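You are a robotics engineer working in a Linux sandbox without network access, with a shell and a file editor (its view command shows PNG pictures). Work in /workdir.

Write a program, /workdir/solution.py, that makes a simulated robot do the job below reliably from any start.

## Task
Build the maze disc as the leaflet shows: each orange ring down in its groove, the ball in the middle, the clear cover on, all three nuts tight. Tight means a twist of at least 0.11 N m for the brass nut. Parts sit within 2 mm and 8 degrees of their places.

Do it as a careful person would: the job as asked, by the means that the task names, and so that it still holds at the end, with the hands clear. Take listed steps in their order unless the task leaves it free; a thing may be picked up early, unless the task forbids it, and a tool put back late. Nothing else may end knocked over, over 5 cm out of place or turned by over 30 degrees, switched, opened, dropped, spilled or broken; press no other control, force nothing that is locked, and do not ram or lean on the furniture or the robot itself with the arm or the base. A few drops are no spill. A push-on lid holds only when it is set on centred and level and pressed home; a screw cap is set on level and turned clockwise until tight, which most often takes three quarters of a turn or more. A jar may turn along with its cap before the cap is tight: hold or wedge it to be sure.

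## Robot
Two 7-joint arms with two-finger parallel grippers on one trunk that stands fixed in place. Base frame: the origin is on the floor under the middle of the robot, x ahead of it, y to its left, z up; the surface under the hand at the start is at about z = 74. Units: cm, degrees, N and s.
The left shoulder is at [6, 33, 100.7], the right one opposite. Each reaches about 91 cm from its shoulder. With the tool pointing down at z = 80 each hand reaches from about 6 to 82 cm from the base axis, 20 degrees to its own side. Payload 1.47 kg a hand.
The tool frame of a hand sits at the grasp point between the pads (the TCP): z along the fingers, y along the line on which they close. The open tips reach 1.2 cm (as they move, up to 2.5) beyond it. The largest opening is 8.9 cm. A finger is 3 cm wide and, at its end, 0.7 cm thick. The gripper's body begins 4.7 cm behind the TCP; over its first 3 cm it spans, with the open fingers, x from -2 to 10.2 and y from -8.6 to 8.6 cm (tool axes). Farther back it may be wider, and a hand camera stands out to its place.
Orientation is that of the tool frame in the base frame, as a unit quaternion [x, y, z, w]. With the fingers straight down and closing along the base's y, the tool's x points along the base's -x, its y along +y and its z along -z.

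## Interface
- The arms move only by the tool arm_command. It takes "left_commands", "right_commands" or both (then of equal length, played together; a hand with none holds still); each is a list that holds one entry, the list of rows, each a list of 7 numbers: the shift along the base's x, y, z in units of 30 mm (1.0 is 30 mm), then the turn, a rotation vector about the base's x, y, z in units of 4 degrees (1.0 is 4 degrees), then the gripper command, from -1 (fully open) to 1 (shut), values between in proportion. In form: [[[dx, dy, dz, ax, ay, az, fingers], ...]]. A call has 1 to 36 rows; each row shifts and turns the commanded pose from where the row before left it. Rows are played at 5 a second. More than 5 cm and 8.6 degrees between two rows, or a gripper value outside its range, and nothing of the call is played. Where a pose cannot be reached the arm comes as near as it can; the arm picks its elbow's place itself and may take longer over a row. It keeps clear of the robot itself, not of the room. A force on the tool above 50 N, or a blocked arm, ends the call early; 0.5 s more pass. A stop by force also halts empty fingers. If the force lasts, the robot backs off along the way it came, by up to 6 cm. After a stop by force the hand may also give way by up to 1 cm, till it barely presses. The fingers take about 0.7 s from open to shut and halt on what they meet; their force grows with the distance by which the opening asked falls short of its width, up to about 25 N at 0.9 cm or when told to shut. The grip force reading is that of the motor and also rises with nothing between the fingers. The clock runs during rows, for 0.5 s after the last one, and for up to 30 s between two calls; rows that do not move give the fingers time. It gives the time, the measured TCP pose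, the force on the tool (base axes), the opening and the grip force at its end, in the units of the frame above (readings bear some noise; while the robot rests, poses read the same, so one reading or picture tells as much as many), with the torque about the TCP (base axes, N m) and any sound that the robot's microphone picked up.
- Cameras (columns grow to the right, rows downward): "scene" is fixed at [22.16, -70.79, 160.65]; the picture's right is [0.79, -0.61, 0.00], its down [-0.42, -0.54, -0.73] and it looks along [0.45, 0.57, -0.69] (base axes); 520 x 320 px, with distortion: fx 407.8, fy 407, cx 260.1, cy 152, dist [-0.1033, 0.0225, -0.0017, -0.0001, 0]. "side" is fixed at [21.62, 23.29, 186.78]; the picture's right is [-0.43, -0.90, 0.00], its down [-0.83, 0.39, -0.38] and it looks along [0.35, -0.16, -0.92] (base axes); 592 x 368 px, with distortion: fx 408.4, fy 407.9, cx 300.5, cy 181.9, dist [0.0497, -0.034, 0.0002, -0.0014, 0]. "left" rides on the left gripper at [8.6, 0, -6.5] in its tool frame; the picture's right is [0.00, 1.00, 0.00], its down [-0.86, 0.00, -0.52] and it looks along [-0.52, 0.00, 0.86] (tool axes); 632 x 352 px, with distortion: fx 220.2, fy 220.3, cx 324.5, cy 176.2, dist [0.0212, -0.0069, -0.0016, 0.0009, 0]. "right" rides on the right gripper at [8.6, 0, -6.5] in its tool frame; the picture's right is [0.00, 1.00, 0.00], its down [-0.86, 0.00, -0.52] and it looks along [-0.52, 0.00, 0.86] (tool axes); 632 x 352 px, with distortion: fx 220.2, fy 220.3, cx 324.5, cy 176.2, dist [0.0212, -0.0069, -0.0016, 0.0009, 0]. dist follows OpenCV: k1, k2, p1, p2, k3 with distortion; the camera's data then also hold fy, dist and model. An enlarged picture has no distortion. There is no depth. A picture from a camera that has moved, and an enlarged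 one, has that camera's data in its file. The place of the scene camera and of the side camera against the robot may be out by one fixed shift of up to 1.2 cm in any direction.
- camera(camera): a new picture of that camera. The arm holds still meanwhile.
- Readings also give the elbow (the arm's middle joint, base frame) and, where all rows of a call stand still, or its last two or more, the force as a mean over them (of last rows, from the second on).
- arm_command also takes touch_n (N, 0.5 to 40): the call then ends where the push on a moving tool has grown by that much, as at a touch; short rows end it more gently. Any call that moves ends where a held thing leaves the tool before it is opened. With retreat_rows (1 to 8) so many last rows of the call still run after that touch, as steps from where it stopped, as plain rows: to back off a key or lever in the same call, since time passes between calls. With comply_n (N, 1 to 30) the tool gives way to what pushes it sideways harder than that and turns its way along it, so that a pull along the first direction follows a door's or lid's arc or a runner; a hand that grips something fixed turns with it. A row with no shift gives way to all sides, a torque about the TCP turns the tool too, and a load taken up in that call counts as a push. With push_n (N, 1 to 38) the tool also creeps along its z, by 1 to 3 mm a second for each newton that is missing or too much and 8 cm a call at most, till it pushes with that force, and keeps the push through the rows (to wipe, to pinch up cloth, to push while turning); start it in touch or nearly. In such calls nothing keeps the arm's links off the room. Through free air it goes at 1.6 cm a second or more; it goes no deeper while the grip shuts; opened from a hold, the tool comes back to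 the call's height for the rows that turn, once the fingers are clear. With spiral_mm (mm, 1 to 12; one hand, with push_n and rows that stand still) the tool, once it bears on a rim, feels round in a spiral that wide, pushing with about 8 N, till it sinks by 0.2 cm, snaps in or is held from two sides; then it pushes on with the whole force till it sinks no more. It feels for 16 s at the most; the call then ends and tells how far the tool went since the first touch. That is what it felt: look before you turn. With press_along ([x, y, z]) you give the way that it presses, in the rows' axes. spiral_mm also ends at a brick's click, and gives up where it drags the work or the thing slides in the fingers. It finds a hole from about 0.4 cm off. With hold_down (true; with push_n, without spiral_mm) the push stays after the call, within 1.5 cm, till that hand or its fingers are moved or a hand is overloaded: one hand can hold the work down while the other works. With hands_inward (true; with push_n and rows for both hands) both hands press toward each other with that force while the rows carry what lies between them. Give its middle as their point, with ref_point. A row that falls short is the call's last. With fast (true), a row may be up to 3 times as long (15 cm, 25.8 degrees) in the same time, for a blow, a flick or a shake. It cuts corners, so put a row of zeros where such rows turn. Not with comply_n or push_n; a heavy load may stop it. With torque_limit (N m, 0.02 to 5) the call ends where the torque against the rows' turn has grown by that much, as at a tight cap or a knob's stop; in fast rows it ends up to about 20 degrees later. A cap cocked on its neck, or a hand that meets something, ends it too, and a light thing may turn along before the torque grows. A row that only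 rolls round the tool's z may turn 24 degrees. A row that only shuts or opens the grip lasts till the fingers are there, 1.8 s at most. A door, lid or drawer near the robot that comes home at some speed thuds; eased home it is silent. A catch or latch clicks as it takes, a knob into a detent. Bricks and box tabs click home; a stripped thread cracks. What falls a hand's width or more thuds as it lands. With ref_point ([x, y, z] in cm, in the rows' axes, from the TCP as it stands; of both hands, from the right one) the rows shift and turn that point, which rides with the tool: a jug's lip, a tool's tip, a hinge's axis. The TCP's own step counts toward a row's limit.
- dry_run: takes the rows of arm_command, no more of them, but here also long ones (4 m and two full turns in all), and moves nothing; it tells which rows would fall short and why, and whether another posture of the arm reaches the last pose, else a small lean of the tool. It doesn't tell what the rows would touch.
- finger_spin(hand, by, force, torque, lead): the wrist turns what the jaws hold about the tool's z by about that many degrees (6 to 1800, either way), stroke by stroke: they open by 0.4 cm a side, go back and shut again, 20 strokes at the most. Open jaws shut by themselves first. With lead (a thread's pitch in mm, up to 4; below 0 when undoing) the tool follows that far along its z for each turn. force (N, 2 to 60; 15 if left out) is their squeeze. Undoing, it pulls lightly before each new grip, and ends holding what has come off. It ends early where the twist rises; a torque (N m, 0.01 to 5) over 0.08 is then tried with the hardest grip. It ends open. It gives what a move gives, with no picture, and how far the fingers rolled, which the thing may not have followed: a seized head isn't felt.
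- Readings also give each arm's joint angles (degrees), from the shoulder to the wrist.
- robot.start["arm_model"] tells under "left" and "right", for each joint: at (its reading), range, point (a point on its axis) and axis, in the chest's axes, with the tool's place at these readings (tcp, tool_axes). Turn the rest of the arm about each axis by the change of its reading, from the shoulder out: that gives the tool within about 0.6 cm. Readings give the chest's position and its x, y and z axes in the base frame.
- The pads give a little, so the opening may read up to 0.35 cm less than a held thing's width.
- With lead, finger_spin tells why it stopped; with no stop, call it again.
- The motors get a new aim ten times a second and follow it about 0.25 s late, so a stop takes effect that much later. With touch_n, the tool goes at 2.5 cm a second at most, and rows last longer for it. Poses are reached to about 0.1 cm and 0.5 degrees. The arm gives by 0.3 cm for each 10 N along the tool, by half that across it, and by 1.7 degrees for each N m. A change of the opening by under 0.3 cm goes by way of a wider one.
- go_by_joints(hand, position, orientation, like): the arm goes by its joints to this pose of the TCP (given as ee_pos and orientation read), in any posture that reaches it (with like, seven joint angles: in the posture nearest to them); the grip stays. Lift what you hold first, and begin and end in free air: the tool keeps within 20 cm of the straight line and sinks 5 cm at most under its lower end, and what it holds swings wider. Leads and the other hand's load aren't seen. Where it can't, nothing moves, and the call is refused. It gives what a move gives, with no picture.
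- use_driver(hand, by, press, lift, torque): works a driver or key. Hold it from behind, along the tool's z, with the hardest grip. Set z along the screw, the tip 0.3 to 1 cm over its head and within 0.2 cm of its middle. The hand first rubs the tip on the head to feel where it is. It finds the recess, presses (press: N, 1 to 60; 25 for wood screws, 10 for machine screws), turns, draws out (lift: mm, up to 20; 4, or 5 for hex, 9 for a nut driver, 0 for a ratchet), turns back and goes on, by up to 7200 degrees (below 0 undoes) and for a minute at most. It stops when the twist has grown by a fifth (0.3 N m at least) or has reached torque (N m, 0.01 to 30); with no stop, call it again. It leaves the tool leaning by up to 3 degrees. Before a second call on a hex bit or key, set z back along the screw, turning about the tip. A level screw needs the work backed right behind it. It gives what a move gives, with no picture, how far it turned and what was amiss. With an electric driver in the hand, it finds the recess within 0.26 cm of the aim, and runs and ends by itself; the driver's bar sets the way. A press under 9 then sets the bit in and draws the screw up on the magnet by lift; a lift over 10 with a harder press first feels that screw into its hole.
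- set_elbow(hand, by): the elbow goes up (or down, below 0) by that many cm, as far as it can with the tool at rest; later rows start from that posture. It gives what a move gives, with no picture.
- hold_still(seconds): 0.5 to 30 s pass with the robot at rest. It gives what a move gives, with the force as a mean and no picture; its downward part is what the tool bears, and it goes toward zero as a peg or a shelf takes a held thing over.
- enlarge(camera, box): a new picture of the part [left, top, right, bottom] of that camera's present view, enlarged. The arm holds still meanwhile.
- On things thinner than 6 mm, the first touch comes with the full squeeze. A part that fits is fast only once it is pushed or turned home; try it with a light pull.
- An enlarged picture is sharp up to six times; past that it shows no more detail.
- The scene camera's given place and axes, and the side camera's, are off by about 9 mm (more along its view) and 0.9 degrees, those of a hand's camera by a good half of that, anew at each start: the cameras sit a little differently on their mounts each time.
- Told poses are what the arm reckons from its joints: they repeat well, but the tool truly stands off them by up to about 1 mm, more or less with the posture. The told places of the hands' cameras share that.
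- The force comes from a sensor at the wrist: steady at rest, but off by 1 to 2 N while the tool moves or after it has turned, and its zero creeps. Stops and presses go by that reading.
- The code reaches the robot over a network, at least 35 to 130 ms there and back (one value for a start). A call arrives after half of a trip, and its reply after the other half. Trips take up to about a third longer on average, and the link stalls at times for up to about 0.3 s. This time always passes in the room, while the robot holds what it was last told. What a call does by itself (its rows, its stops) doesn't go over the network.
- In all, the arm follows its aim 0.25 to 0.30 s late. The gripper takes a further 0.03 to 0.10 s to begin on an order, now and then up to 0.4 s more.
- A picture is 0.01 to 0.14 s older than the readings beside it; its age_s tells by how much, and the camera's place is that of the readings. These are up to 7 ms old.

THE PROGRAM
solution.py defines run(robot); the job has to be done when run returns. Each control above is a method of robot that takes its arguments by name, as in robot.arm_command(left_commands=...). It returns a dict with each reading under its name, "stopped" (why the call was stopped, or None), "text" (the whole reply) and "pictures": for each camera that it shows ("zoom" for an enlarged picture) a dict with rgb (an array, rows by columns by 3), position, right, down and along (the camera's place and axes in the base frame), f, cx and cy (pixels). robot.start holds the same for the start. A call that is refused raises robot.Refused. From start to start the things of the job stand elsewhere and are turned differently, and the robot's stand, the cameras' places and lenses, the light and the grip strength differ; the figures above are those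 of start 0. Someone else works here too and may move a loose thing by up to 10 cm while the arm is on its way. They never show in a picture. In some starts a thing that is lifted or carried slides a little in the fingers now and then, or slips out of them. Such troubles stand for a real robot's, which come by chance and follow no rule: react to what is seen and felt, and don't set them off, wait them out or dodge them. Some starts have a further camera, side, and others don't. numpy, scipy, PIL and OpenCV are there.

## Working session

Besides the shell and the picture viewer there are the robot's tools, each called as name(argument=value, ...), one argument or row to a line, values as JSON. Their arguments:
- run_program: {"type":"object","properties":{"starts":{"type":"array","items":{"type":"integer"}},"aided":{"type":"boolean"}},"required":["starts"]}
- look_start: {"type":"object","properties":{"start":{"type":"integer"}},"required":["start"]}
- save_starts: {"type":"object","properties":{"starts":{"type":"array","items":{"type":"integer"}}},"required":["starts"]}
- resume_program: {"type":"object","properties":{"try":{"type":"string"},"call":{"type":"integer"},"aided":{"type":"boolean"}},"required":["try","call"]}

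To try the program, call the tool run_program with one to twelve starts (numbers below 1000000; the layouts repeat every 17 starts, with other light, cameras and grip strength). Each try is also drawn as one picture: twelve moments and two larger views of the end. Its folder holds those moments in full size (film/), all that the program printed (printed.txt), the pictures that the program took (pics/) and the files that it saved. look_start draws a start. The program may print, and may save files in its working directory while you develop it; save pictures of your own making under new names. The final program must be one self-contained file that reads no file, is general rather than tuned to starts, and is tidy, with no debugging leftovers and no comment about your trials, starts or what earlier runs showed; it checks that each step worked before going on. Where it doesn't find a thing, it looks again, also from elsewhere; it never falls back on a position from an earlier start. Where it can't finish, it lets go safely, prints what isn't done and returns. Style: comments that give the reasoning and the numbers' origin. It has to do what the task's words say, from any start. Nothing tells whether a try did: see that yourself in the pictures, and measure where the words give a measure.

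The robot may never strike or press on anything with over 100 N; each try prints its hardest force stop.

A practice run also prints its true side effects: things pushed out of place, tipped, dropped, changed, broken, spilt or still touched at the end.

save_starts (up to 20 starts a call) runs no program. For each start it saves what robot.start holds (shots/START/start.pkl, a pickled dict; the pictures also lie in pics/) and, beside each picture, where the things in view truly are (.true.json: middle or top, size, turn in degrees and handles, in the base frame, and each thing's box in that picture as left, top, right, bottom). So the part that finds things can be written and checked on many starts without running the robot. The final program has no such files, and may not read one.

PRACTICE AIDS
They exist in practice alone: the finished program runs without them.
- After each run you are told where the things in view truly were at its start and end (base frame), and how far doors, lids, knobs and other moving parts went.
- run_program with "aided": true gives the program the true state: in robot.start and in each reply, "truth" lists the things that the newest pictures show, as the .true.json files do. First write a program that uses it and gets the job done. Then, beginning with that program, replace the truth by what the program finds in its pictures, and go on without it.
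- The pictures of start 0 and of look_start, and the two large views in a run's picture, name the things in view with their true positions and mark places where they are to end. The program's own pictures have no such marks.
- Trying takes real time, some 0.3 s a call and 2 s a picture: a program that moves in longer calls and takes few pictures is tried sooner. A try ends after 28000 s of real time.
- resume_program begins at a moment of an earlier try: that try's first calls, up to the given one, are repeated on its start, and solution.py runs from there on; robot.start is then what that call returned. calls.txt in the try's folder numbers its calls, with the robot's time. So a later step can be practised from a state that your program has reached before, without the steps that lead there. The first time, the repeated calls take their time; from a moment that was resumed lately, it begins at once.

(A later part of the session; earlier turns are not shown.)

```bash
cd /workdir && cat src/10_head.py src/20_view.py src/30_shapes.py
```

```text
"""Build the green maze disc: four rings, the ball, the cover and three nuts.

Units are cm, degrees and N, in the robot's base frame unless a name says otherwise.

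The arm whose shoulder is nearer the dish builds. Either arm first moves a part that the
builder cannot take from straight above to a free place where it can. The rings have only
0.3 mm of play, so the hand cameras are calibrated on the dish, and each part is measured
in the fingers, in one picture with the dish, just before it goes in.
"""
import contextlib
import copy
import functools
import itertools
from dataclasses import dataclass

import cv2
import numpy as np
from scipy import ndimage
from scipy.optimize import least_squares
from scipy.spatial.transform import Rotation

# ---------------------------------------------------------------------------- the kit
# Sizes were measured in enlarged pictures of the parts. The dish's frame has its origin in
# the middle of its floor and its x toward the stud that the innermost bridge faces.
FLOOR_HEIGHT = 1.5        # of the dish's floor over the table
RIM_HEIGHT = 1.5          # of the rim over that floor
RIM_RADII = (9.0, 10.0)
FIXTURE_RADIUS = 11.4     # the grey plate that the dish is clamped to
GROOVE_DEPTH = 0.3
GROOVE_WIDTH = 0.465
STUD_RADIUS = 9.5         # of the circle that the three studs stand on
STUD_ANGLES = (0.0, 120.0, 240.0)
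STUD_TOP = 2.8            # over the floor
STUD_TIP = 0.15           # the radius of its flat end, inside the chamfer
STUD_PITCH_MM = 0.8       # the studs are 5 mm thick: M5
RING_HEIGHT = 1.8
RING_WALL = 0.4
RING_SPACING = 1.9
FIN_LENGTH, FIN_WIDTH = 1.3, 0.3
BALL_RADIUS = 0.6
POCKET_DEPTH = 0.2        # of the flat place for the ball, under the floor
BALL_CREEP = np.array([-0.07, 0.0, 0.0])      # its mean shift while the nuts shake the dish
COVER_RADII, COVER_THICKNESS = (9.85, 10.14), 0.3       # the radii of its opaque edge
HOLE_RADIUS = 0.32
KNOB_RADIUS, KNOB_TOP = 1.1, 1.9
NUT_RADIUS, NUT_HEIGHT = 1.0, 1.5
NUT_FACE, NUT_BORE = 0.92, 0.29                         # radii on its flat top
NUT_LEAD_IN = 0.52        # how far it sinks over a stud before its thread begins

LEAFLET_RUN = 0.72        # a leaflet leans back by 19 cm over its height of 26.5

# -------------------------------------------------------------------------- the robot
TABLE_GUESS = 74.0        # from the robot's description; felt before it is relied on
DOWN = np.diag([-1.0, 1.0, -1.0])              # the tool pointing down at yaw 0
CAMERA_AT = np.array([8.6, 0.0, -6.5])         # the hand camera in the tool frame, to 3 mm
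CAMERA_AXES = np.array([[0.0, -0.8562, -0.5166], [1.0, 0.0, 0.0], [0.0, -0.5166, 0.8562]])
CAMERA_SLANT = 31.1       # degrees between its view and the fingers
ARM_STRETCH = 64.9        # shoulder to wrist with a straight elbow, from arm_model
WRIST_BACK, WRIST_ASIDE = 24.7, 7.6            # the wrist's middle from the TCP, likewise
FULL_OPENING = 8.9
FINGER_END, FINGER_TAPER = 0.7, 0.5            # a fingertip's thickness, and its growth per cm
UP = np.array([0.0, 0.0, 1.0])


class Trouble(Exception):
    """An attempt at a step has failed; another may work."""


class Hopeless(Exception):
    """A step cannot be done."""


# ----------------------------------------------------------------------------- geometry
def turn(vector):
    """The rotation matrix of a rotation vector in degrees."""
    return Rotation.from_rotvec(vector, degrees=True).as_matrix()


def turn_vector(matrix):
    return Rotation.from_matrix(matrix).as_rotvec(degrees=True)


def wrap(angle, period=360.0):
    return (angle + period / 2) % period - period / 2


def radial(angle):
    """Level unit vectors at these bearings."""
    a = np.radians(angle)
    return np.stack([np.cos(a), np.sin(a), np.zeros_like(a)], axis=-1)


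def bearing(vector):
    return np.degrees(np.arctan2(vector[..., 1], vector[..., 0]))


def apart(a, b):
    """The level distance between points."""
    return np.linalg.norm(np.asarray(a)[..., :2] - np.asarray(b)[..., :2], axis=-1)


def swing(a, b):
    """The rotation vector of the shortest turn from direction a to direction b."""
    axis = np.cross(a, b)
    sine = np.linalg.norm(axis)
    return axis / max(sine, 1e-9) * np.degrees(np.arctan2(sine, np.dot(a, b)))


def upright(axes):
    """A tool's axes, swung so that it points straight down."""
    return turn(swing(axes[:, 2], -UP)) @ axes


@dataclass
class Pose:
    p: np.ndarray
    R: np.ndarray

    @staticmethod
    def level(p, yaw=0.0):
        return Pose(np.array(p, float), turn(yaw * UP))

    @staticmethod
    def tool(p, yaw, lean=0.0):
        """A tool that points down, then leans about its closing line (away from its camera)."""
        return Pose(np.array(p, float), turn(yaw * UP) @ turn([0.0, -lean, 0.0]) @ DOWN)

    def __matmul__(self, other):
        return Pose(self.p + self.R @ other.p, self.R @ other.R)

    def __call__(self, points):
        return np.asarray(points, float) @ self.R.T + self.p

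    def inverse(self):
        return Pose(-self.R.T @ self.p, self.R.T)

    def shifted(self, by):
        return Pose(self.p + by, self.R)

    def nudged(self, six):
        """Shifted by six[:3] and turned about its own origin by six[3:], in base axes."""
        return Pose(self.p + six[:3], turn(six[3:]) @ self.R)

    def error_to(self, other):
        """The six numbers that nudge this pose into the other."""
        return np.r_[other.p - self.p, turn_vector(other.R @ self.R.T)]

    def backed(self, distance):
        """A tool, drawn back along its fingers."""
        return self.shifted(-distance * self.R[:, 2])

    def at_height(self, z):
        return self.shifted((z - self.p[2]) * UP)

    @property
    def yaw(self):
        return bearing(turn(swing(self.R[:, 2], UP)) @ self.R[:, 0])

    @property
    def tilt(self):
        return np.linalg.norm(swing(self.R[:, 2], UP))


def fingertip(opening):
    """How far the tips reach beyond the TCP: they swing on 5.5 cm links, 1.24 when fully open."""
    return np.sqrt(5.5 ** 2 - (opening / 2 - 0.9) ** 2) - 2.96


def finger_blocks(opening):
    """The fingers as boxes in the tool frame: thin ends, thicker backs, and their links."""
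    tip, blocks = fingertip(opening), []
    for half_width, thickness, front, back in ((1.6, 0.75, 0.0, 1.6), (1.6, 1.3, 1.3, 6.0),
                                               (1.8, 3.6, 3.8, 8.0)):
        for side in (-1, 1):
            blocks.append([[x, side * (opening / 2 + y), tip - z] for x in (-half_width, half_width)
                           for y in (-0.05, thickness) for z in (front, back)])
    return np.array(blocks)


# ----------------------------------------------------------------------------- pictures
def remembered(method):
    """Keep what a method of a view computes from its pixels."""
    def wrapper(view, *arguments):
        key = (method.__name__, *arguments)
        if key not in view.derived:
            view.derived[key] = method(view, *arguments)
        return view.derived[key]
    return wrapper


WOOD = np.array([185.0, 165.0, 132.0])      # red, green and blue of the table, cast aside


class View:
    """A picture with its camera's geometry.

    mount is how the camera truly sits against its told place: a shift and a rotation
    vector in its own axes. For a hand camera, opening is that of the fingers in front of it,
    and place is its told place in the tool frame.
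    """

    def __init__(self, picture, mount=np.zeros(6), opening=None, place=CAMERA_AT):
        self.rgb = picture["rgb"].astype(np.float32)
        self.height, self.width = self.rgb.shape[:2]
        u, _, vt = np.linalg.svd(np.array([picture[k] for k in ("right", "down", "along")]).T)
        self.told = Pose(np.array(picture["position"], float), u @ vt)
        self.focal = np.array([picture["f"], picture.get("fy", picture["f"])])
        # The given centre counts from the picture's corner, array indices from a pixel's middle.
        self.centre = np.array([picture["cx"], picture["cy"]]) - 0.5
        self.dist = np.array(picture.get("dist", np.zeros(5)), float)
        self.opening, self.place, self.derived = opening, place, {}
        self.set_mount(mount)

    def set_mount(self, mount):
        self.pose = self.told @ Pose(mount[:3], turn(mount[3:]))
        self.hidden = None

    @property
    def tool(self):
        """The hand's pose, which the camera's data give more finely than the readings do."""
        return self.told @ Pose(self.place, CAMERA_AXES).inverse()

    def hidden_mask(self):
        if self.hidden is None:
            self.hidden = np.zeros((self.height, self.width), np.uint8)
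            for block in finger_blocks(self.opening) if self.opening is not None else ():
                corners = np.round(self.project(self.tool(block))).astype(np.int32)
                cv2.fillConvexPoly(self.hidden, cv2.convexHull(corners), 1)
            self.hidden = cv2.dilate(self.hidden, np.ones((7, 7)))
        return self.hidden

    def hides(self, points):
        return self.sample(self.hidden_mask(), points, 0.0) > 0

    def without(self, rings):
        """This view, with these (ring, pose) pairs and 1.5 mm around them hidden like the fingers."""
        view = copy.copy(self)
        view.hidden = self.hidden_mask()
        for ring, pose in rings:
            width = int(0.3 * self.scale(pose.p) + 3) | 1
            view.hidden = view.hidden | cv2.dilate(ring.faces(self, pose), np.ones((width, width)))
        return view

    def project(self, points):
        """The pixels of points; those behind or far beside the lens land outside the picture."""
        q = (np.asarray(points, float) - self.pose.p) @ self.pose.R
        depth = np.maximum(q[..., 2], 1e-3)
        x, y = np.clip(q[..., 0] / depth, -2, 2), np.clip(q[..., 1] / depth, -2, 2)
        k1, k2, p1, p2, k3 = self.dist
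        r = x * x + y * y
        gain = 1 + r * (k1 + r * (k2 + r * k3))
        bent = np.stack([x * gain + 2 * p1 * x * y + p2 * (r + 2 * x * x),
                         y * gain + p1 * (r + 2 * y * y) + 2 * p2 * x * y], axis=-1)
        return bent * self.focal + self.centre

    def rays(self, pixels):
        """Unit directions through these pixels."""
        lens = np.array([[self.focal[0], 0, self.centre[0]], [0, self.focal[1], self.centre[1]],
                         [0, 0, 1]])
        flat = cv2.undistortPoints(np.array(pixels, float).reshape(-1, 1, 2), lens, self.dist)
        rays = np.c_[flat.reshape(-1, 2), np.ones(len(flat))] @ self.pose.R.T
        return rays / np.linalg.norm(rays, axis=1, keepdims=True)

    def on_plane(self, pixels, z):
        rays = self.rays(pixels)
        return self.pose.p + rays * ((z - self.pose.p[2]) / rays[:, 2:])

    def scale(self, point):
        """Pixels per cm at that point."""
        return self.focal[0] / max((point - self.pose.p) @ self.pose.R[:, 2], 1.0)

    def facing(self, point):
        """A frame at that point whose z runs to the lens."""
        return Pose(point, turn(swing(UP, (self.pose.p - point) / np.linalg.norm(self.pose.p - point))))

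    def shows(self, points, border=0):
        uv = self.project(points)
        return ((uv >= border) & (uv <= [self.width - 1 - border, self.height - 1 - border])).all(-1)

    def sample(self, image, points, outside=np.nan):
        """What image (of this view's size) holds where these points appear."""
        return pick(image, self.project(points), outside)

    @remembered
    def tint(self, first, second):
        """How much one colour channel outweighs another, against the same on the table.

        Ratios are alike in light and shade, and the table takes out the camera's colour cast.
        Where a picture has too little of it, wood's usual colour stands in.
        """
        def ratio(colours):
            a, b = colours[..., first], colours[..., second]
            return (a - b) / (a + b + 20)

        red, green, blue = np.moveaxis(cv2.blur(self.rgb, (3, 3)), -1, 0)
        wood = (green > 70) & (green < 1.08 * red) & (green > 0.7 * red) & (blue > 0.42 * red) & (blue < 0.95 * green)
        return ratio(self.rgb) - np.median(ratio(self.rgb[wood] if wood.mean() > 0.15 else WOOD))

    @remembered
    def orange(self):
        """0 to 1. An overexposed top face is tinted only 0.08 more than the table, a side 0.3."""
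        return np.clip((self.tint(0, 1) - 0.03) / 0.07, 0, 1)

    @remembered
    def greenness(self):
        return self.rgb[..., 1] - (self.rgb[..., 0] + self.rgb[..., 2]) / 2

    @remembered
    def dish_light(self):
        """High on the dish's lit faces, also where they glare; low in the grooves and beside it."""
        return self.rgb[..., 1] - 0.3 * (self.rgb[..., 0] + self.rgb[..., 2])

    @remembered
    def brightness(self):
        return self.rgb.mean(axis=2)

    @remembered
    def roughness(self):
        """The relative change of colour from pixel to pixel, less that of the grain."""
        slope = np.sqrt(sum((ndimage.gaussian_filter(np.log(self.rgb + 20), (0.8, 0.8, 0), order=order) ** 2).sum(axis=2)
                            for order in ((1, 0, 0), (0, 1, 0))))
        return np.maximum(slope - 3 * np.percentile(slope, 25), 0)

    @remembered
    def bare(self):
        """1 where the table shows, lit or shaded: wood's own tints stay within 0.04."""
        like_wood = (abs(cv2.blur(self.tint(0, 1), (3, 3))) < 0.04) & (abs(cv2.blur(self.tint(1, 2), (3, 3))) < 0.06)
        return (like_wood & (self.roughness() < 0.03)).astype(np.float32)


def pick(image, pixels, outside=np.nan):
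    """Interpolated values of an image at pixels (an array with at least two leading axes, or one)."""
    grid = np.asarray(pixels, np.float32)
    flat = grid.reshape(-1, grid.shape[-2], 2)
    values = cv2.remap(np.asarray(image, np.float32), flat, None, cv2.INTER_LINEAR,
                       borderMode=cv2.BORDER_CONSTANT, borderValue=(outside,) * 4)
    return values.reshape(grid.shape[:-1] + image.shape[2:])


def level_grid(centre, half, step, z):
    """Points of a level grid around centre; the array's axes run along x and y."""
    half_x, half_y = np.broadcast_to(half, 2)
    xs = centre[0] + step * np.arange(-round(half_x / step), round(half_x / step) + 1)
    ys = centre[1] + step * np.arange(-round(half_y / step), round(half_y / step) + 1)
    return np.stack(np.broadcast_arrays(xs[:, None], ys[None, :], z), axis=-1)


def band(inner, outer, step, half=None):
    """A square kernel that averages over an annulus (a disc, with inner = 0)."""
    grid = level_grid((0, 0), half or outer + step, step, 0.0)
    radius = np.linalg.norm(grid, axis=-1)
    kernel = np.clip((outer - radius) / step + 0.5, 0, 1)
    if inner > 0:
        kernel *= np.clip((radius - inner) / step + 0.5, 0, 1)
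    return kernel / kernel.sum()


def blur(image, kernel):
    return cv2.filter2D(np.asarray(image, np.float32), -1, kernel.astype(np.float32), borderType=cv2.BORDER_REPLICATE)
< truncated lines 360-470 >
...e)).sum() for e in sets)
        share = hits / sum(edges.sought for edges in sets)
    return start.nudged(six), share


ON_TABLE = np.array([3.0, 3.0, 0.01, 0.02, 0.02, 30.0])     # sigma of a part that lies flat
FREE = np.array([1.0, 1.0, 0.5, 4.0, 4.0, 15.0])            # sigma of a part in any attitude
NO_YAW = np.array([1.0, 1.0, 1.0, 1.0, 1.0, 0.001])         # a factor on these, for round parts


# ------------------------------------------------------------------------------- shapes
def segment(a, b, count):
    """Points along a straight edge, clear of its ends, with their tangents."""
    a, b = np.array(a, float), np.array(b, float)
    points = a + np.linspace(0.2, 0.8, count)[:, None] * (b - a)
    return points, np.tile((b - a) / np.linalg.norm(b - a), (count, 1))


def around(centre, radius, height=0.0):
    """Points that enclose an upright cylinder standing on centre."""
    circle = centre + radius * radial(np.arange(0.0, 360.0, 20.0))
    return np.vstack([circle, circle + height * UP])


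def arc(radius, z, first=0.0, last=360.0, spacing=0.25):
    """Points along a level arc, with their outward directions."""
    count = max(int(np.radians(last - first) * radius / spacing), 24)
    out = radial(first + (np.arange(count) + 0.5) * (last - first) / count)
    return radius * out + z * UP, out


@dataclass
class Grip:
    """A way to hold a part."""
    hand: Pose            # the tool in the part's frame
    lean: float
    opening: float        # of the fingers on the way down
    width: float          # of what they close on
    cost: float = 0.0

    @property
    def narrow(self):
        """The opening between the rings. The gripper makes a change under 0.3 cm by way of a wider one."""
        return self.width + 0.4

    def fits(self, opening):
        """Whether shut fingers at this opening hold the part. The pads give by up to 0.35 cm."""
        return max(self.width - 0.4, 0.2) < opening < self.width + 0.3


def grip_at(point, depth, yaw, lean, opening, width, cost=0.0, ground=0.0):
    """A grip whose pads hold point (in the part's frame) depth cm behind their tips.

    A leaning finger's lower corner leads by up to 1.5 cm, half its width, times the lean's
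    sine; the point is then taken nearer to that corner, which stays 0.15 cm over ground.
    """
    sine, cosine = abs(np.sin(np.radians(lean))), np.cos(np.radians(lean))
    aside = min(0.8, 3 * sine)
    depth = min(depth, (point[2] - ground - 0.15 - (1.5 - aside) * sine) / cosine)
    hand = Pose.tool(point, yaw, lean)
    held = np.array([np.sign(lean) * aside, 0.0, fingertip(width) - depth])
    return Grip(hand.shifted(-hand.R @ held), lean, opening, width, cost + abs(lean) / 10)


class Part:
    """A loose part. Its frame has the origin in the middle of its foot.

    Each kind tells its name, its extent (a radius), its height, its seats in the dish's frame,
    its solids (upright tubes: x, y, inner and outer radius, top) and its grips.
    """
    pose = None           # where it was last seen
    home = None           # where it last lay outside the dish
    missing = True        # it has not been seen yet, or not since it was found gone
    fitted = False
    failed_grips = ()     # hand poses from which it could not be taken
    leeway = (0.6, 8.0)   # cm and degrees by which it may sit off in the fingers and still go in
    perches = (0.0,)      # how high over the dish's floor, or over the cover, it may lie after a fall

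    def outline(self, pose, margin):
        return around(pose.p, self.extent + margin, self.height)

    def gauge(self, arm, held, rings):
        """Its pose in the tool frame, within about 1 cm of held, or None. These rings may lie behind it."""
        view = arm.look_at(self.outline(arm.pose @ held, 1.0)).without(rings)
        pose = self.measure_aloft(view, view.tool @ held)
        return pose and view.tool.inverse() @ pose

    def confirm(self, view, pose):
        """Halfway between pose and what this second look shows. None if they are 2 mm apart: it has slid."""
        seen, share = fit_pose(self.edges, [view], pose, FREE / 8, (0.2, 0.12, 0.08))
        rim = around(np.zeros(3), self.extent)
        print("    confirm", share, np.linalg.norm(seen(rim) - pose(rim), axis=1).max() * 10)  #D
        same = share > 0.65 and np.linalg.norm(seen(rim) - pose(rim), axis=1).max() < 0.22
        return pose.nudged(pose.error_to(seen) / 2) if same else None


TOP, SIDE = 1, 2          # a ring's faces


class Ring(Part):
    """One maze ring; its x runs through its gap."""
    perches = (0.0, 1.5, 0.75, 2.25)      # on the floor, on other rings, half on them, or on a stud

    def __init__(self, name, radius, gap, fin, bridge, bridge_width):
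        self.name, self.radius, self.gap, self.fin = name, radius, gap, fin
        self.bridge, self.bridge_width = bridge, bridge_width
        self.inner, self.outer = radius - RING_WALL / 2, radius + RING_WALL / 2
        self.extent, self.height = self.outer + FIN_LENGTH, RING_HEIGHT
        self.seats = [Pose.level(-GROOVE_DEPTH * UP, bridge)]
        self.solids = [(0, 0, self.inner, self.outer, RING_HEIGHT)] + [
            (*r * radial(fin)[:2], 0, 0.2, RING_HEIGHT) for r in self.outer + np.array([0.3, 0.7, 1.1])]

        lines = []
        for r in (self.inner, self.outer):
            for z in (0.0, RING_HEIGHT):
                points, out = arc(r, z, gap / 2 + 1, 359 - gap / 2)
                lines.append((points, np.cross(UP, out)))
        for end in radial(np.array([gap / 2, -gap / 2])):
            for r in (self.inner, self.outer):
                lines.append(segment(r * end, r * end + RING_HEIGHT * UP, 8))
            for z in (0.0, RING_HEIGHT):
                lines.append(segment(self.inner * end + z * UP, self.outer * end + z * UP, 4))
        # The fin stands on the dish's floor, so it ends a groove's depth above the ring's foot.
        out, side = radial(fin), radial(fin + 90) * FIN_WIDTH / 2
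        outline = np.array([self.radius * out + side, self.extent * out + side,
                            self.extent * out - side, self.radius * out - side])
        low, high = outline + GROOVE_DEPTH * UP, outline + RING_HEIGHT * UP
        for a, b in ((low[0], low[1]), (low[3], low[2]), (high[0], high[1]), (high[3], high[2]),
                     (low[1], high[1]), (low[2], high[2])):
            lines.append(segment(a, b, 6))
        self.points, self.tangents = (np.vstack(part) for part in zip(*lines))

        ribs = radial(np.linspace(gap / 2, 360 - gap / 2, 49))
        feet = np.stack([r * ends for r in (self.inner, self.outer) for ends in (ribs[:-1], ribs[1:])], axis=1)
        self.blocks = np.vstack([np.hstack([feet, feet + RING_HEIGHT * UP]), [np.vstack([low, high])]])

    def faces(self, view, pose):
        """A picture of it alone: SIDE or TOP where that face shows, else 0."""
        faces = np.zeros((view.height, view.width), np.uint8)
        corners = np.round(view.project(pose(self.blocks)) * 8).astype(np.int32)
        for face, blocks in ((SIDE, corners), (TOP, corners[:, 4:])):
            for block in blocks:
                cv2.fillConvexPoly(faces, cv2.convexHull(block), face, shift=3)
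        return faces

    def edges(self, view, pose, reach, lowest=-1.0):
        """The top may glare and look like the table, or be shaded and look like the sides. So a wide
        search looks only for where a side's orange begins, and a narrow one for any change of colour."""
        uv, normals = across(view, pose, self.points, self.tangents)
        faces = self.faces(view, pose)
        ahead, behind = (np.round(pick(faces, uv + step * normals, 0.0)) for step in (2, -2))
        normals = normals * np.sign(ahead - behind)[:, None]
        keep, image = abs(ahead - behind) == SIDE, 60 * cv2.blur(view.orange(), (3, 3))
        if reach < 0.17:
            keep, image = np.where(self.points[:, 2] == RING_HEIGHT, ahead != behind, keep), view.rgb
        keep &= self.points[:, 2] > lowest
        return find_edges(view, image, pose, self.points[keep], uv[keep], normals[keep], reach, least=4.0)

    def upper_edges(self, view, pose, reach):
        """For a ring that may stand in its groove, which hides its foot."""
        return self.edges(view, pose, reach, lowest=2 * GROOVE_DEPTH)

    def grips(self, lean):
        """By the wall, one finger inside, or across the ring if that fits between the fingers."""
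        def half_depth(wall):
            """The fingers thicken behind their tips. Opened by 2 mm, they have to stay clear of a wall of that radius."""
            channel = np.sqrt(wall ** 2 - 1.5 ** 2) - (wall + RING_WALL - RING_SPACING)
            return min((channel - 0.24 - FINGER_END) / FINGER_TAPER, 0.6) / 2 if lean == 0 else 0.5

        grips = []
        for angle in np.arange(0.0, 360.0, 10.0):
            if self.outer < FULL_OPENING / 2 - 0.5:
                # Both pads need wall under them, and neither may sweep the fin.
                off_gap = abs(wrap(angle, 180)) - self.gap / 2
                off_fin = abs(wrap(angle - self.fin, 180)) - np.degrees(np.arctan2(1.7, self.outer))
                depth = half_depth(self.inner + RING_SPACING)
                if min(off_gap, off_fin) > 14:
                    grips.append(grip_at((RING_HEIGHT - depth) * UP, depth, angle + 90, lean,
                                         min(2 * self.outer + 1.2, FULL_OPENING), 2 * self.outer, 10 / min(off_gap, off_fin)))
            if self.inner > 3:
                spare = min(abs(wrap(angle)) - self.gap / 2, abs(wrap(angle - self.fin))) - np.degrees(2.2 / self.radius)
                # The flat inner pad bridges the curve: its corners, 1.5 cm out, touch first.
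                width = self.outer - np.sqrt(self.inner ** 2 - 1.4 ** 2)
                depth = half_depth(self.inner)
                point = (self.outer - width / 2) * radial(angle) + (RING_HEIGHT - depth) * UP
                if spare > 0:
                    grips += [grip_at(point, depth, angle + side, lean, width + 1.2, width, 3 / (spare + 3) + 3 * (self.inner < 4))
                              for side in (90, -90)]
        return grips

    def spot(self, view, grid, step):
        """Rough places of this ring standing on the grid's plane: a circle with orange above it."""
        orange = np.array([view.sample(view.orange(), grid + z * UP, 0.0) for z in np.linspace(0, RING_HEIGHT, 5)])
        score = (blur(orange.mean(axis=0), band(self.inner + 0.05, self.outer - 0.05, step))
                 - blur(orange.min(axis=0), band(self.outer + 0.4, self.outer + 0.9, step))
                 - blur(orange.min(axis=0), band(max(self.inner - 0.9, 0), self.inner - 0.4, step)))
        return [Pose.level(grid[index]) for index in peaks(score, 0.35, 3 / step, 2)]

    def spot_on_dish(self, view, grid, step):
        return self.spot(view, grid, step)

    def measure(self, view, near):
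        """Its pose within about 2 cm of near, flat or else tilted, or None."""
        starts = self.spot(view, level_grid(near.p, self.outer + 3, 0.1, near.p[2]), 0.1)[:1]
        for start, sigma in [(start, ON_TABLE) for start in starts] + [(start, FREE) for start in starts + [near]]:
            centred = fit_pose(self.edges, [view], start, sigma * NO_YAW, (0.5, 0.25, 0.12))[0]
            pose, share = fit_pose(self.edges, [view], self.turned(view, centred), sigma, (0.25, 0.12, 0.08))
            print("      ring share", share)  #D
            if share > 0.7:
                return pose
        # Partly in its groove, it shows no foot.
        pose, share = fit_pose(self.upper_edges, [view], near, FREE / 4, (0.16, 0.16, 0.12, 0.08))
        print("      ring upper share", share)  #D
        return pose if share > 0.7 else None

    def measure_aloft(self, view, near):
        pose, share = fit_pose(self.edges, [view], near, FREE, (1.0, 0.5, 0.25, 0.12, 0.08))
        print("      ring aloft share", share)  #D
        return pose if share > 0.7 else None

    def turned(self, view, pose):
        """pose, turned about its axis so that gap and fin lie where the picture has them.

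        A side that isn't orange speaks against a turn; a top, which may glare, hardly does.
        """
        votes = {face: (view.orange() - doubt) * (view.hidden_mask() == 0) for face, doubt in ((SIDE, 0.5), (TOP, 0.2))}

        def score(pose):
            faces = self.faces(view, pose)
            return sum(votes[face][faces == face].sum() for face in votes)

        yaws = np.arange(0.0, 360.0, np.degrees(0.25 / self.extent))
        return max((pose @ Pose.level((0, 0, 0), yaw) for yaw in yaws), key=score)


# In the leaflet's order. The angles: the gap's width, the fin's place from the gap, and the
# place and width of the bridge in the ring's groove.
RINGS = (Ring("largest ring", 7.3, 12.3, -100.0, 70.0, 11.6),
         Ring("large ring", 5.4, 17.0, -175.0, -70.0, 15.8),
         Ring("small ring", 3.5, 27.0, 70.0, 160.0, 25.0),
         Ring("smallest ring", 1.6, 67.3, -140.0, 0.0, 62.0))


class Dish:
    """The dish's edges, each with the direction in which the green lies beside it, and its solids."""
    solids = [(0, 0, 0, FIXTURE_RADIUS, 0.0), (0, 0, *RIM_RADII, RIM_HEIGHT)] + [
        (*STUD_RADIUS * radial(angle)[:2], 0, 0.25, STUD_TOP) for angle in STUD_ANGLES]

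    def __init__(self):
        lines = []
        for ring in RINGS:
            half = ring.bridge_width / 2
            for sign in (-1, 1):
                # Inside the smallest ring the floor is sunk for the ball.
                if sign > 0 or ring is not RINGS[-1]:
                    points, out = arc(ring.radius + sign * GROOVE_WIDTH / 2, 0.0,
                                      ring.bridge + half + 3, ring.bridge - half + 357)
                    lines.append((points, sign * out))
                end = ring.bridge + sign * half
                points, _ = segment(ring.inner * radial(end), ring.outer * radial(end), 8)
                lines.append((points, np.tile(radial(end - sign * 90), (8, 1))))
        for radius, sign in zip(RIM_RADII, (1, -1)):
            points, out = arc(radius, RIM_HEIGHT, spacing=0.35)
            lines.append((points, sign * out))
        self.points, self.greenward = (np.vstack(part) for part in zip(*lines))

    def edges(self, view, pose, reach):
        uv, normals = across(view, pose, self.points, np.cross(UP, self.greenward))
        green = view.project(pose(self.points + 0.01 * self.greenward)) - uv
        normals = normals * np.sign((green * normals).sum(axis=1))[:, None]
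        # The rim's edges are sharp only on the side away from the camera.
        eye = pose.inverse()(view.pose.p)
        far = ((eye - self.points) * self.points)[:, :2].sum(axis=1) < 0
        keep = (self.points[:, 2] == 0) | far
        return find_edges(view, view.dish_light(), pose, self.points[keep], uv[keep], normals[keep],
                          reach, least=4.0)


DISH = Dish()
```

```bash
cd /workdir && sed -n 195,316p src/20_view.py; cat src/35_parts.py
```

```text
def blur(image, kernel):
    return cv2.filter2D(np.asarray(image, np.float32), -1, kernel.astype(np.float32), borderType=cv2.BORDER_REPLICATE)


def peaks(score, least, spacing, most=6):
    """Indices of the highest local maxima, the best first."""
    top = (score >= least) & (score == ndimage.maximum_filter(score, int(spacing) | 1))
    found = []
    for index in sorted(map(tuple, np.argwhere(top)), key=lambda i: -score[i]):
        if all(np.hypot(index[0] - i, index[1] - j) > spacing / 2 for i, j in found):
            found.append(index)
            if len(found) == most:
                break
    return found


@dataclass
class Edges:
    """Model points, each paired with the line in a picture on which its edge was found."""
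    view: View
    points: np.ndarray
    pixels: np.ndarray
    normals: np.ndarray
    scale: float
    sought: int

    def misfit(self, pose):
        """How far each point lies from its edge, in cm at the part."""
        off = self.view.project(pose(self.points)) - self.pixels
        return (off * self.normals).sum(axis=1) / self.scale


def across(view, pose, points, tangents):
    """The pixels of model points, and unit normals of their edges in the picture."""
    uv = view.project(pose(points))
    along = view.project(pose(points + 0.01 * tangents)) - uv
    along /= np.maximum(np.linalg.norm(along, axis=1, keepdims=True), 1e-9)
    return uv, along[:, ::-1] * [1, -1]


def find_edges(view, image, pose, points, uv, normals, reach, least):
    """Look up to reach cm along each normal for the steepest rise of image, of least per pixel.

    In a colour image any change counts as a rise.
    """
    scale = view.scale(pose.p)
    inside = view.shows(pose(points), border=3) & ~view.hides(pose(points))
    points, uv, normals = points[inside], uv[inside], normals[inside]
    if not len(points):
        return Edges(view, points, uv, normals, scale, 0)
    span = np.ceil(max(reach * scale, 1.5)) + 2
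    steps = np.arange(-span, span + 0.1, 0.5)
    profile = pick(image, uv[:, None] + normals[:, None] * steps[:, None])
    slope = np.nan_to_num(2 * ndimage.gaussian_filter1d(profile, 1.6, axis=1, order=1, mode="nearest"))
    if slope.ndim == 3:
        slope = np.linalg.norm(slope, axis=2)
    best = slope[:, 3:-3].argmax(axis=1) + 3
    before, at, after = (slope[np.arange(len(best)), best + k] for k in (-1, 0, 1))
    good = (at > least) & (at >= before) & (at >= after)
    offset = steps[best] + 0.25 * (before - after) / np.minimum(before - 2 * at + after, -1e-6)
    found = uv + normals * offset[:, None]
    return Edges(view, points[good], found[good], normals[good], scale, len(points))


def circle_score(view, grid, step, radius, masked=True):
    """For each point of a flat grid, the share of a circle around it that lies on an edge.

    Only an edge's direction counts, and hardly its contrast, so that the faint outline of a
    mirroring ball weighs as much as the bright spots on it. Grain and clutter cancel out.
    """
    middle = grid[len(grid) // 2, grid.shape[1] // 2]
    pixels_a_step = step * view.scale(middle)
    patch = view.sample(cv2.GaussianBlur(view.rgb, (0, 0), max(pixels_a_step / 2, 0.3)), grid)
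    width = max(0.8 / pixels_a_step, 0.8)
    dx, dy = (np.nan_to_num(ndimage.gaussian_filter(patch, (width, width, 0), order=order))
              for order in ((1, 0, 0), (0, 1, 0)))
    power = (dx ** 2 + dy ** 2).sum(axis=2)
    weight = ~(view.hides(grid) & masked) / (power + 4 * np.percentile(power, 30) + 0.3)
    circle = band(radius - step, radius + step, step)
    twice = 2 * np.radians(bearing(level_grid((0, 0), len(circle) // 2, 1, 0.0)))
    return (blur(weight * (dx ** 2 - dy ** 2).sum(axis=2), circle * np.cos(twice))
            + blur(weight * (2 * dx * dy).sum(axis=2), circle * np.sin(twice)))


def best_of(score, grid, allowed=True):
    """The grid's point with the highest score, and that score."""
    index = np.unravel_index(np.where(allowed, score, -np.inf).argmax(), score.shape)
    return grid[index], score[index]


def fit_pose(edges_of, views, start, sigma, reaches, within=0.05):
    """Fit a shape's edges in these views, searching less far each round.

    sigma says how far the pose may stray from start: shifts along and turns about x, y, z.
    Returns the pose and the share of the edge points that lie within so many cm of an edge.
    """
    six, share = np.zeros(6), 0.0
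    for reach in reaches:
        sets = [edges_of(view, start.nudged(six), reach) for view in views]
        if sum(len(edges.points) for edges in sets) < 8:
            share = 0.0
            continue
        noise = max(reach / 6, 0.015)

        def residuals(x):
            pose = start.nudged(x)
            misfit = np.concatenate([edges.misfit(pose) for edges in sets]) / noise
            # Cauchy's loss on the edges alone, so that wrong matches cannot pull.
            return np.r_[np.sign(misfit) * np.sqrt(np.log1p(misfit ** 2)), x / sigma]

        six = least_squares(residuals, six, x_scale=np.minimum(sigma, 1.0), max_nfev=12).x
        pose = start.nudged(six)
        hits = sum((abs(e.misfit(pose)) < max(within, 0.8 / e.scale)).sum() for e in sets)
        share = hits / sum(edges.sought for edges in sets)
    return start.nudged(six), share


ON_TABLE = np.array([3.0, 3.0, 0.01, 0.02, 0.02, 30.0])     # sigma of a part that lies flat
FREE = np.array([1.0, 1.0, 0.5, 4.0, 4.0, 15.0])            # sigma of a part in any attitude
NO_YAW = np.array([1.0, 1.0, 1.0, 1.0, 1.0, 0.001])         # a factor on these, for round parts


def specks(view, grid, step, allowed, lonely):
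    """Places where something small lies (a nut, the ball or neither), with that share of bare table around it."""
    rough, width = view.sample(view.roughness(), grid + BALL_RADIUS * UP, 0.0), 0.7 / step
    xx, xy, yy = (width ** 2 * ndimage.gaussian_filter(rough, width, order=order) for order in ((2, 0), (1, 1), (0, 2)))
    # The lesser curvature: it is 0 along an edge, 0.012 on a faint ball and 0.07 on a nut.
    spot = -(xx + yy) / 2 - np.hypot((xx - yy) / 2, xy)
    seen, near = view.shows(grid, 3) & ~view.hides(grid), band(1.9, 2.6, step)
    bare = blur(view.sample(view.bare(), grid, 0.0) * seen, near) / (blur(seen, near) + 1e-3)
    found = [index for index in peaks(spot * (seen & allowed), 0.008, 3 / step, 60) if bare[index] >= lonely]
    return [Pose.level(grid[index]) for index in sorted(found, key=lambda index: -bare[index])[:12]]


class Ball(Part):
    name, extent, height = "ball", BALL_RADIUS, 2 * BALL_RADIUS
    # Where it is let go: the fingertips, 0.25 cm over its foot, just clear the smallest ring.
    seats = [Pose.level((RIM_HEIGHT - 0.05) * UP, yaw) for yaw in range(0, 360, 30)]
    leeway = (0.2, 180.0)
    solids = [(0, 0, 0, BALL_RADIUS, height)]

    def grips(self, lean):
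        return [grip_at(BALL_RADIUS * UP, 0.35, yaw, lean, 2.6, 2 * BALL_RADIUS) for yaw in range(0, 360, 15)]

    def spot_on_dish(self, view, grid, step):
        score = circle_score(view, grid + BALL_RADIUS * UP, step, BALL_RADIUS)
        return [Pose.level(grid[index]) for index in peaks(score, 0.3, 2 / step, 3)]

    def sight(self, view, near, within):
        """The ball's middle, shifted across the line of sight to where its outline is, and how well that shows."""
        facing, step = view.facing(near(BALL_RADIUS * UP)), 0.02 + within / 200
        flat = level_grid((0, 0), within + 1, step, 0.0)
        return best_of(circle_score(view, facing(flat), step, BALL_RADIUS), facing(flat), apart(flat, (0, 0)) < within)

    def glint(self, view, middle):
        """How far its brightest small spot outshines what is around: over 100 on polished steel, under 50 on plastic."""
        flat = level_grid((0, 0), 1.0, 0.04, 0.0)
        light = cv2.GaussianBlur(view.sample(view.brightness(), view.facing(middle)(flat), 0.0), (0, 0), 1)
        spots = cv2.morphologyEx(light, cv2.MORPH_TOPHAT, cv2.getStructuringElement(cv2.MORPH_ELLIPSE, (15, 15)))
        return spots[apart(flat, (0, 0)) < 0.45].max()

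    def measure(self, view, near):
        middle, share = self.sight(view, near, 2.0)
        middle = view.on_plane(view.project(middle), near.p[2] + BALL_RADIUS)[0]
        print("      ball share", share, self.glint(view, middle))  #D
        return Pose(middle - BALL_RADIUS * UP, near.R) if share > 0.42 and self.glint(view, middle) > 80 else None

    def measure_aloft(self, view, near):
        """The pads hide its sides, so less of its outline shows. How far off it is doesn't show at all."""
        middle, share = self.sight(view, near, 0.8)
        print("      ball aloft share", share)  #D
        return near.shifted(middle - near(BALL_RADIUS * UP)) if share > 0.25 else None

    def confirm(self, view, pose):
        seen = self.measure_aloft(view, pose)
        print("    confirm", seen and (seen.p - pose.p) * 10)  #D
        return pose.shifted((seen.p - pose.p) / 2) if seen and np.linalg.norm(seen.p - pose.p) < 0.17 else None


class Nut(Part):
    extent, height = NUT_RADIUS, NUT_HEIGHT
    solids = [(0, 0, 0, NUT_RADIUS, NUT_HEIGHT)]
    leeway = (0.15, 3.0)      # the wrist has to roll about the nut's own axis

    def __init__(self, name, angle):
        self.name, self.stud = name, STUD_RADIUS * radial(angle) + STUD_TOP * UP
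        foot = STUD_RADIUS * radial(angle) + (RIM_HEIGHT + COVER_THICKNESS) * UP
        self.seats = [Pose.level(foot, yaw) for yaw in range(0, 360, 30)]

    def grips(self, lean):
        return [grip_at(1.0 * UP, 0.5, yaw, lean, 3.2, 2 * NUT_RADIUS) for yaw in range(0, 360, 15)]

    def edges(self, view, pose, reach):
        """The bore and the rim of the flat top, which may be lighter or darker than what is behind."""
        points, out = (np.vstack(part) for part in zip(arc(NUT_BORE, NUT_HEIGHT), arc(NUT_FACE, NUT_HEIGHT, spacing=0.1)))
        uv, normals = across(view, pose, points, np.cross(UP, out))
        return find_edges(view, view.rgb, pose, points, uv, normals, reach, least=4.0)

    def spot_on_dish(self, view, grid, step):
        score = circle_score(view, grid + NUT_HEIGHT * UP, step, NUT_FACE)
        return [Pose.level(grid[index]) for index in peaks(score, 0.4, 2 / step, 4)]

    def sight(self, view, near, within):
        """near, shifted in the plane of its top to where face and bore match best, and how well."""
        step = 0.025
        flat = level_grid((0, 0), within + 1.2, step, 0.0)
        grid = near(flat + NUT_HEIGHT * UP)
        score = np.minimum(circle_score(view, grid, step, NUT_BORE), circle_score(view, grid, step, NUT_FACE) + 0.2)
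        shift, share = best_of(score, flat, apart(flat, (0, 0)) < within)
        return near.shifted(near.R @ shift), share

    def measure(self, view, near):
        pose, share = self.sight(view, Pose.level(near.p, near.yaw), 2.0)
        print("      nut share", share)  #D
        return fit_pose(self.edges, [view], pose, ON_TABLE * NO_YAW, (0.06,))[0] if share > 0.68 else None

    def measure_aloft(self, view, near):
        """Its pose at any height and tilt, which the size and shape of its top tell, or None."""
        pose, share = fit_pose(self.edges, [view], self.sight(view, near, 1.0)[0], FREE * NO_YAW, (0.2, 0.12, 0.06, 0.04))
        print("      nut aloft share", share)  #D
        return pose if share > 0.7 else None


class Cover(Part):
    """The clear cover. Once its faint holes have been found, its x runs through one of them."""
    name, extent, height = "cover", COVER_RADII[1], KNOB_TOP
    seats = [Pose.level(RIM_HEIGHT * UP, angle) for angle in STUD_ANGLES]
    solids = [(0, 0, 0, extent, COVER_THICKNESS), (0, 0, 0, KNOB_RADIUS, KNOB_TOP)]
    perches = (RIM_HEIGHT,)

    def grips(self, lean):
        return [grip_at(1.2 * UP, 0.55, yaw, lean, 4.2, 2 * KNOB_RADIUS, ground=COVER_THICKNESS)
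                for yaw in range(0, 360, 15)]

    def edges(self, view, pose, reach):
        """Both sides of the opaque edge, which is bluer than the table and than the clear middle."""
        eye = pose.inverse()(view.pose.p)
        inner, outer = (arc(radius, COVER_THICKNESS, spacing=0.4) for radius in COVER_RADII)
        # Where the camera is beyond the edge, its outline is the lower corner.
        outer[0][outer[1] @ eye > COVER_RADII[1], 2] = 0.0
        points, bluer = np.vstack([inner[0], outer[0]]), np.vstack([inner[1], -outer[1]])
        uv, normals = across(view, pose, points, np.cross(UP, bluer))
        normals *= np.sign(((view.project(pose(points + 0.01 * bluer)) - uv) * normals).sum(axis=1))[:, None]
        return find_edges(view, 300 * view.tint(2, 0), pose, points, uv, normals, reach, least=2.0)

    def knob_score(self, view, grid, step):
        """How much darker than its surroundings a disc of the knob's size is, 0 to 1."""
        light = view.sample(view.brightness(), grid, 255.0)
        return 1 - blur(light, band(0, 0.9, step)) / (blur(light, band(2.2, 3.0, step)) + 1)

    def spot(self, view, grid, step):
        """A disc that hazes the table blue, around a dark knob. It lies about 1 cm up, on its rest."""
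        haze = np.clip(view.sample(view.tint(2, 0), grid + UP, 0.0), 0, 0.05) * ~view.hides(grid + UP) / 0.05
        disc = blur(haze, band(2.5, 9.5, step)) - blur(haze, band(11, 13, step))
        knob = self.knob_score(view, grid + 2 * UP, step) * (disc > 0.3) * ~view.hides(grid + 2 * UP)
        return [Pose.level(grid[index] + UP) for index in peaks(knob * disc, 0.1, 8 / step, 2)]

    def spot_on_dish(self, view, grid, step):
        knob = self.knob_score(view, grid + 1.1 * UP, step) * ~view.hides(grid + 1.1 * UP)
        return [Pose.level(grid[index]) for index in peaks(knob, 0.2, 4 / step)]

    def measure(self, view, near):
        """Its pose but for the turn. It may hang off its rest or lie on a stud: up to 3 cm higher, and tilted."""
        grid = level_grid(near.p, 5.5, 0.1, near.p[2] + 1.1)
        knob, darkness = best_of(self.knob_score(view, grid, 0.1), grid, (apart(grid, near.p) < 2.5) & ~view.hides(grid))
        starts = [Pose(view.on_plane(view.project(knob), knob[2] + rise)[0] - 1.1 * UP, near.R) for rise in (0.0, 1.5, 3.0)]
        pose, share = max((fit_pose(self.edges, [view], start, 1.5 * FREE * NO_YAW, (1.2, 0.8, 0.4, 0.2, 0.1))
                           for start in starts), key=lambda fit: fit[1])
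        print("      cover", darkness, share, pose.p, pose.tilt)  #D
        return pose if darkness > 0.2 and share > 0.5 else None

    def measure_aloft(self, view, near):
        pose, share = fit_pose(self.edges, [view], near, FREE * NO_YAW, (1.2, 0.6, 0.3, 0.15, 0.1))
        print("      cover aloft share", share)  #D
        return pose if share > 0.6 else None

    def lies_at(self, view, seat):
        """Whether it lies flat there. On a single stud it would stand 6 mm higher and tilt by 4 degrees."""
        pose, share = fit_pose(self.edges, [view], seat, FREE * NO_YAW, (0.6, 0.3, 0.15, 0.1))
        print("    cover check", seat.error_to(pose) * [10, 10, 10, 1, 1, 1], share)  #D
        return share > 0.35 and np.linalg.norm(pose.p - seat.p) < 0.25 and pose.tilt < 1.2

    def hole_scores(self, view, pose, angles):
        """How well a hole's upper and lower edge match at each of these angles, 0 to 1."""
        step, middle = 0.03, (angles[0] + angles[-1]) / 2
        stretch = pose @ Pose.level(STUD_RADIUS * radial(middle), middle)
        places = stretch.inverse()(pose(STUD_RADIUS * radial(angles)))[:, :2]
        half = np.round((abs(places).max(axis=0) + 0.7) / step)
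        score = sum(circle_score(view, stretch(level_grid((0, 0), half * step, step, z)), step, HOLE_RADIUS, masked=False)
                    for z in (0.0, COVER_THICKNESS)) / 2
        # The pose may be off by a millimetre toward the middle or away from it, and by half that along the rim.
        score = ndimage.maximum_filter(score, (9, 3))
        return pick(score, (places / step + half)[:, ::-1])

    def gauge(self, arm, held, rings):
        """The turn is found too. To each side of the fingers the camera sees a third of the rim, and so one hole."""
        held = super().gauge(arm, held, rings)
        if held is None:
            return None
        lens = bearing(held.inverse()(CAMERA_AT))
        turns = np.arange(0.0, 120.0, 0.1)
        total = np.zeros(len(turns))
        for first in round(lens) + np.array([30, 70, 110, -70, -110, -150]):
            angles = first + np.arange(0.0, 40.0, 0.1)
            view = arm.look_at(*[around(place, 0.9) for place in (arm.pose @ held)(STUD_RADIUS * radial(angles[::21]))])
            # Grain and reflections alone score up to about 0.15.
            total[np.round(angles * 10).astype(int) % len(turns)] += np.maximum(self.hole_scores(view, view.tool @ held, angles) - 0.15, 0)
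        total = ndimage.gaussian_filter1d(total, 3, mode="wrap")
        best = turns[total.argmax()]
        print("      holes", best, total.max(), total[abs(wrap(turns - best, 120)) > 3].max())  #D
        sure = total.max() > 0.08 + 1.5 * total[abs(wrap(turns - best, 120)) > 3].max()
        return held @ Pose.level((0, 0, 0), best) if sure else None


def find_stud(view, place):
    """Where a stud's flat end shows within 1.2 cm of place (7 degrees of the dish's turn), or None."""
    grid = level_grid(place, 1.5, 0.015, place[2])
    tip, share = best_of(circle_score(view, grid, 0.015, STUD_TIP), grid, apart(grid, place) < 1.2)
    print("      stud", (tip - place) * 10, share)  #D
    return tip if share > 0.55 else None
```

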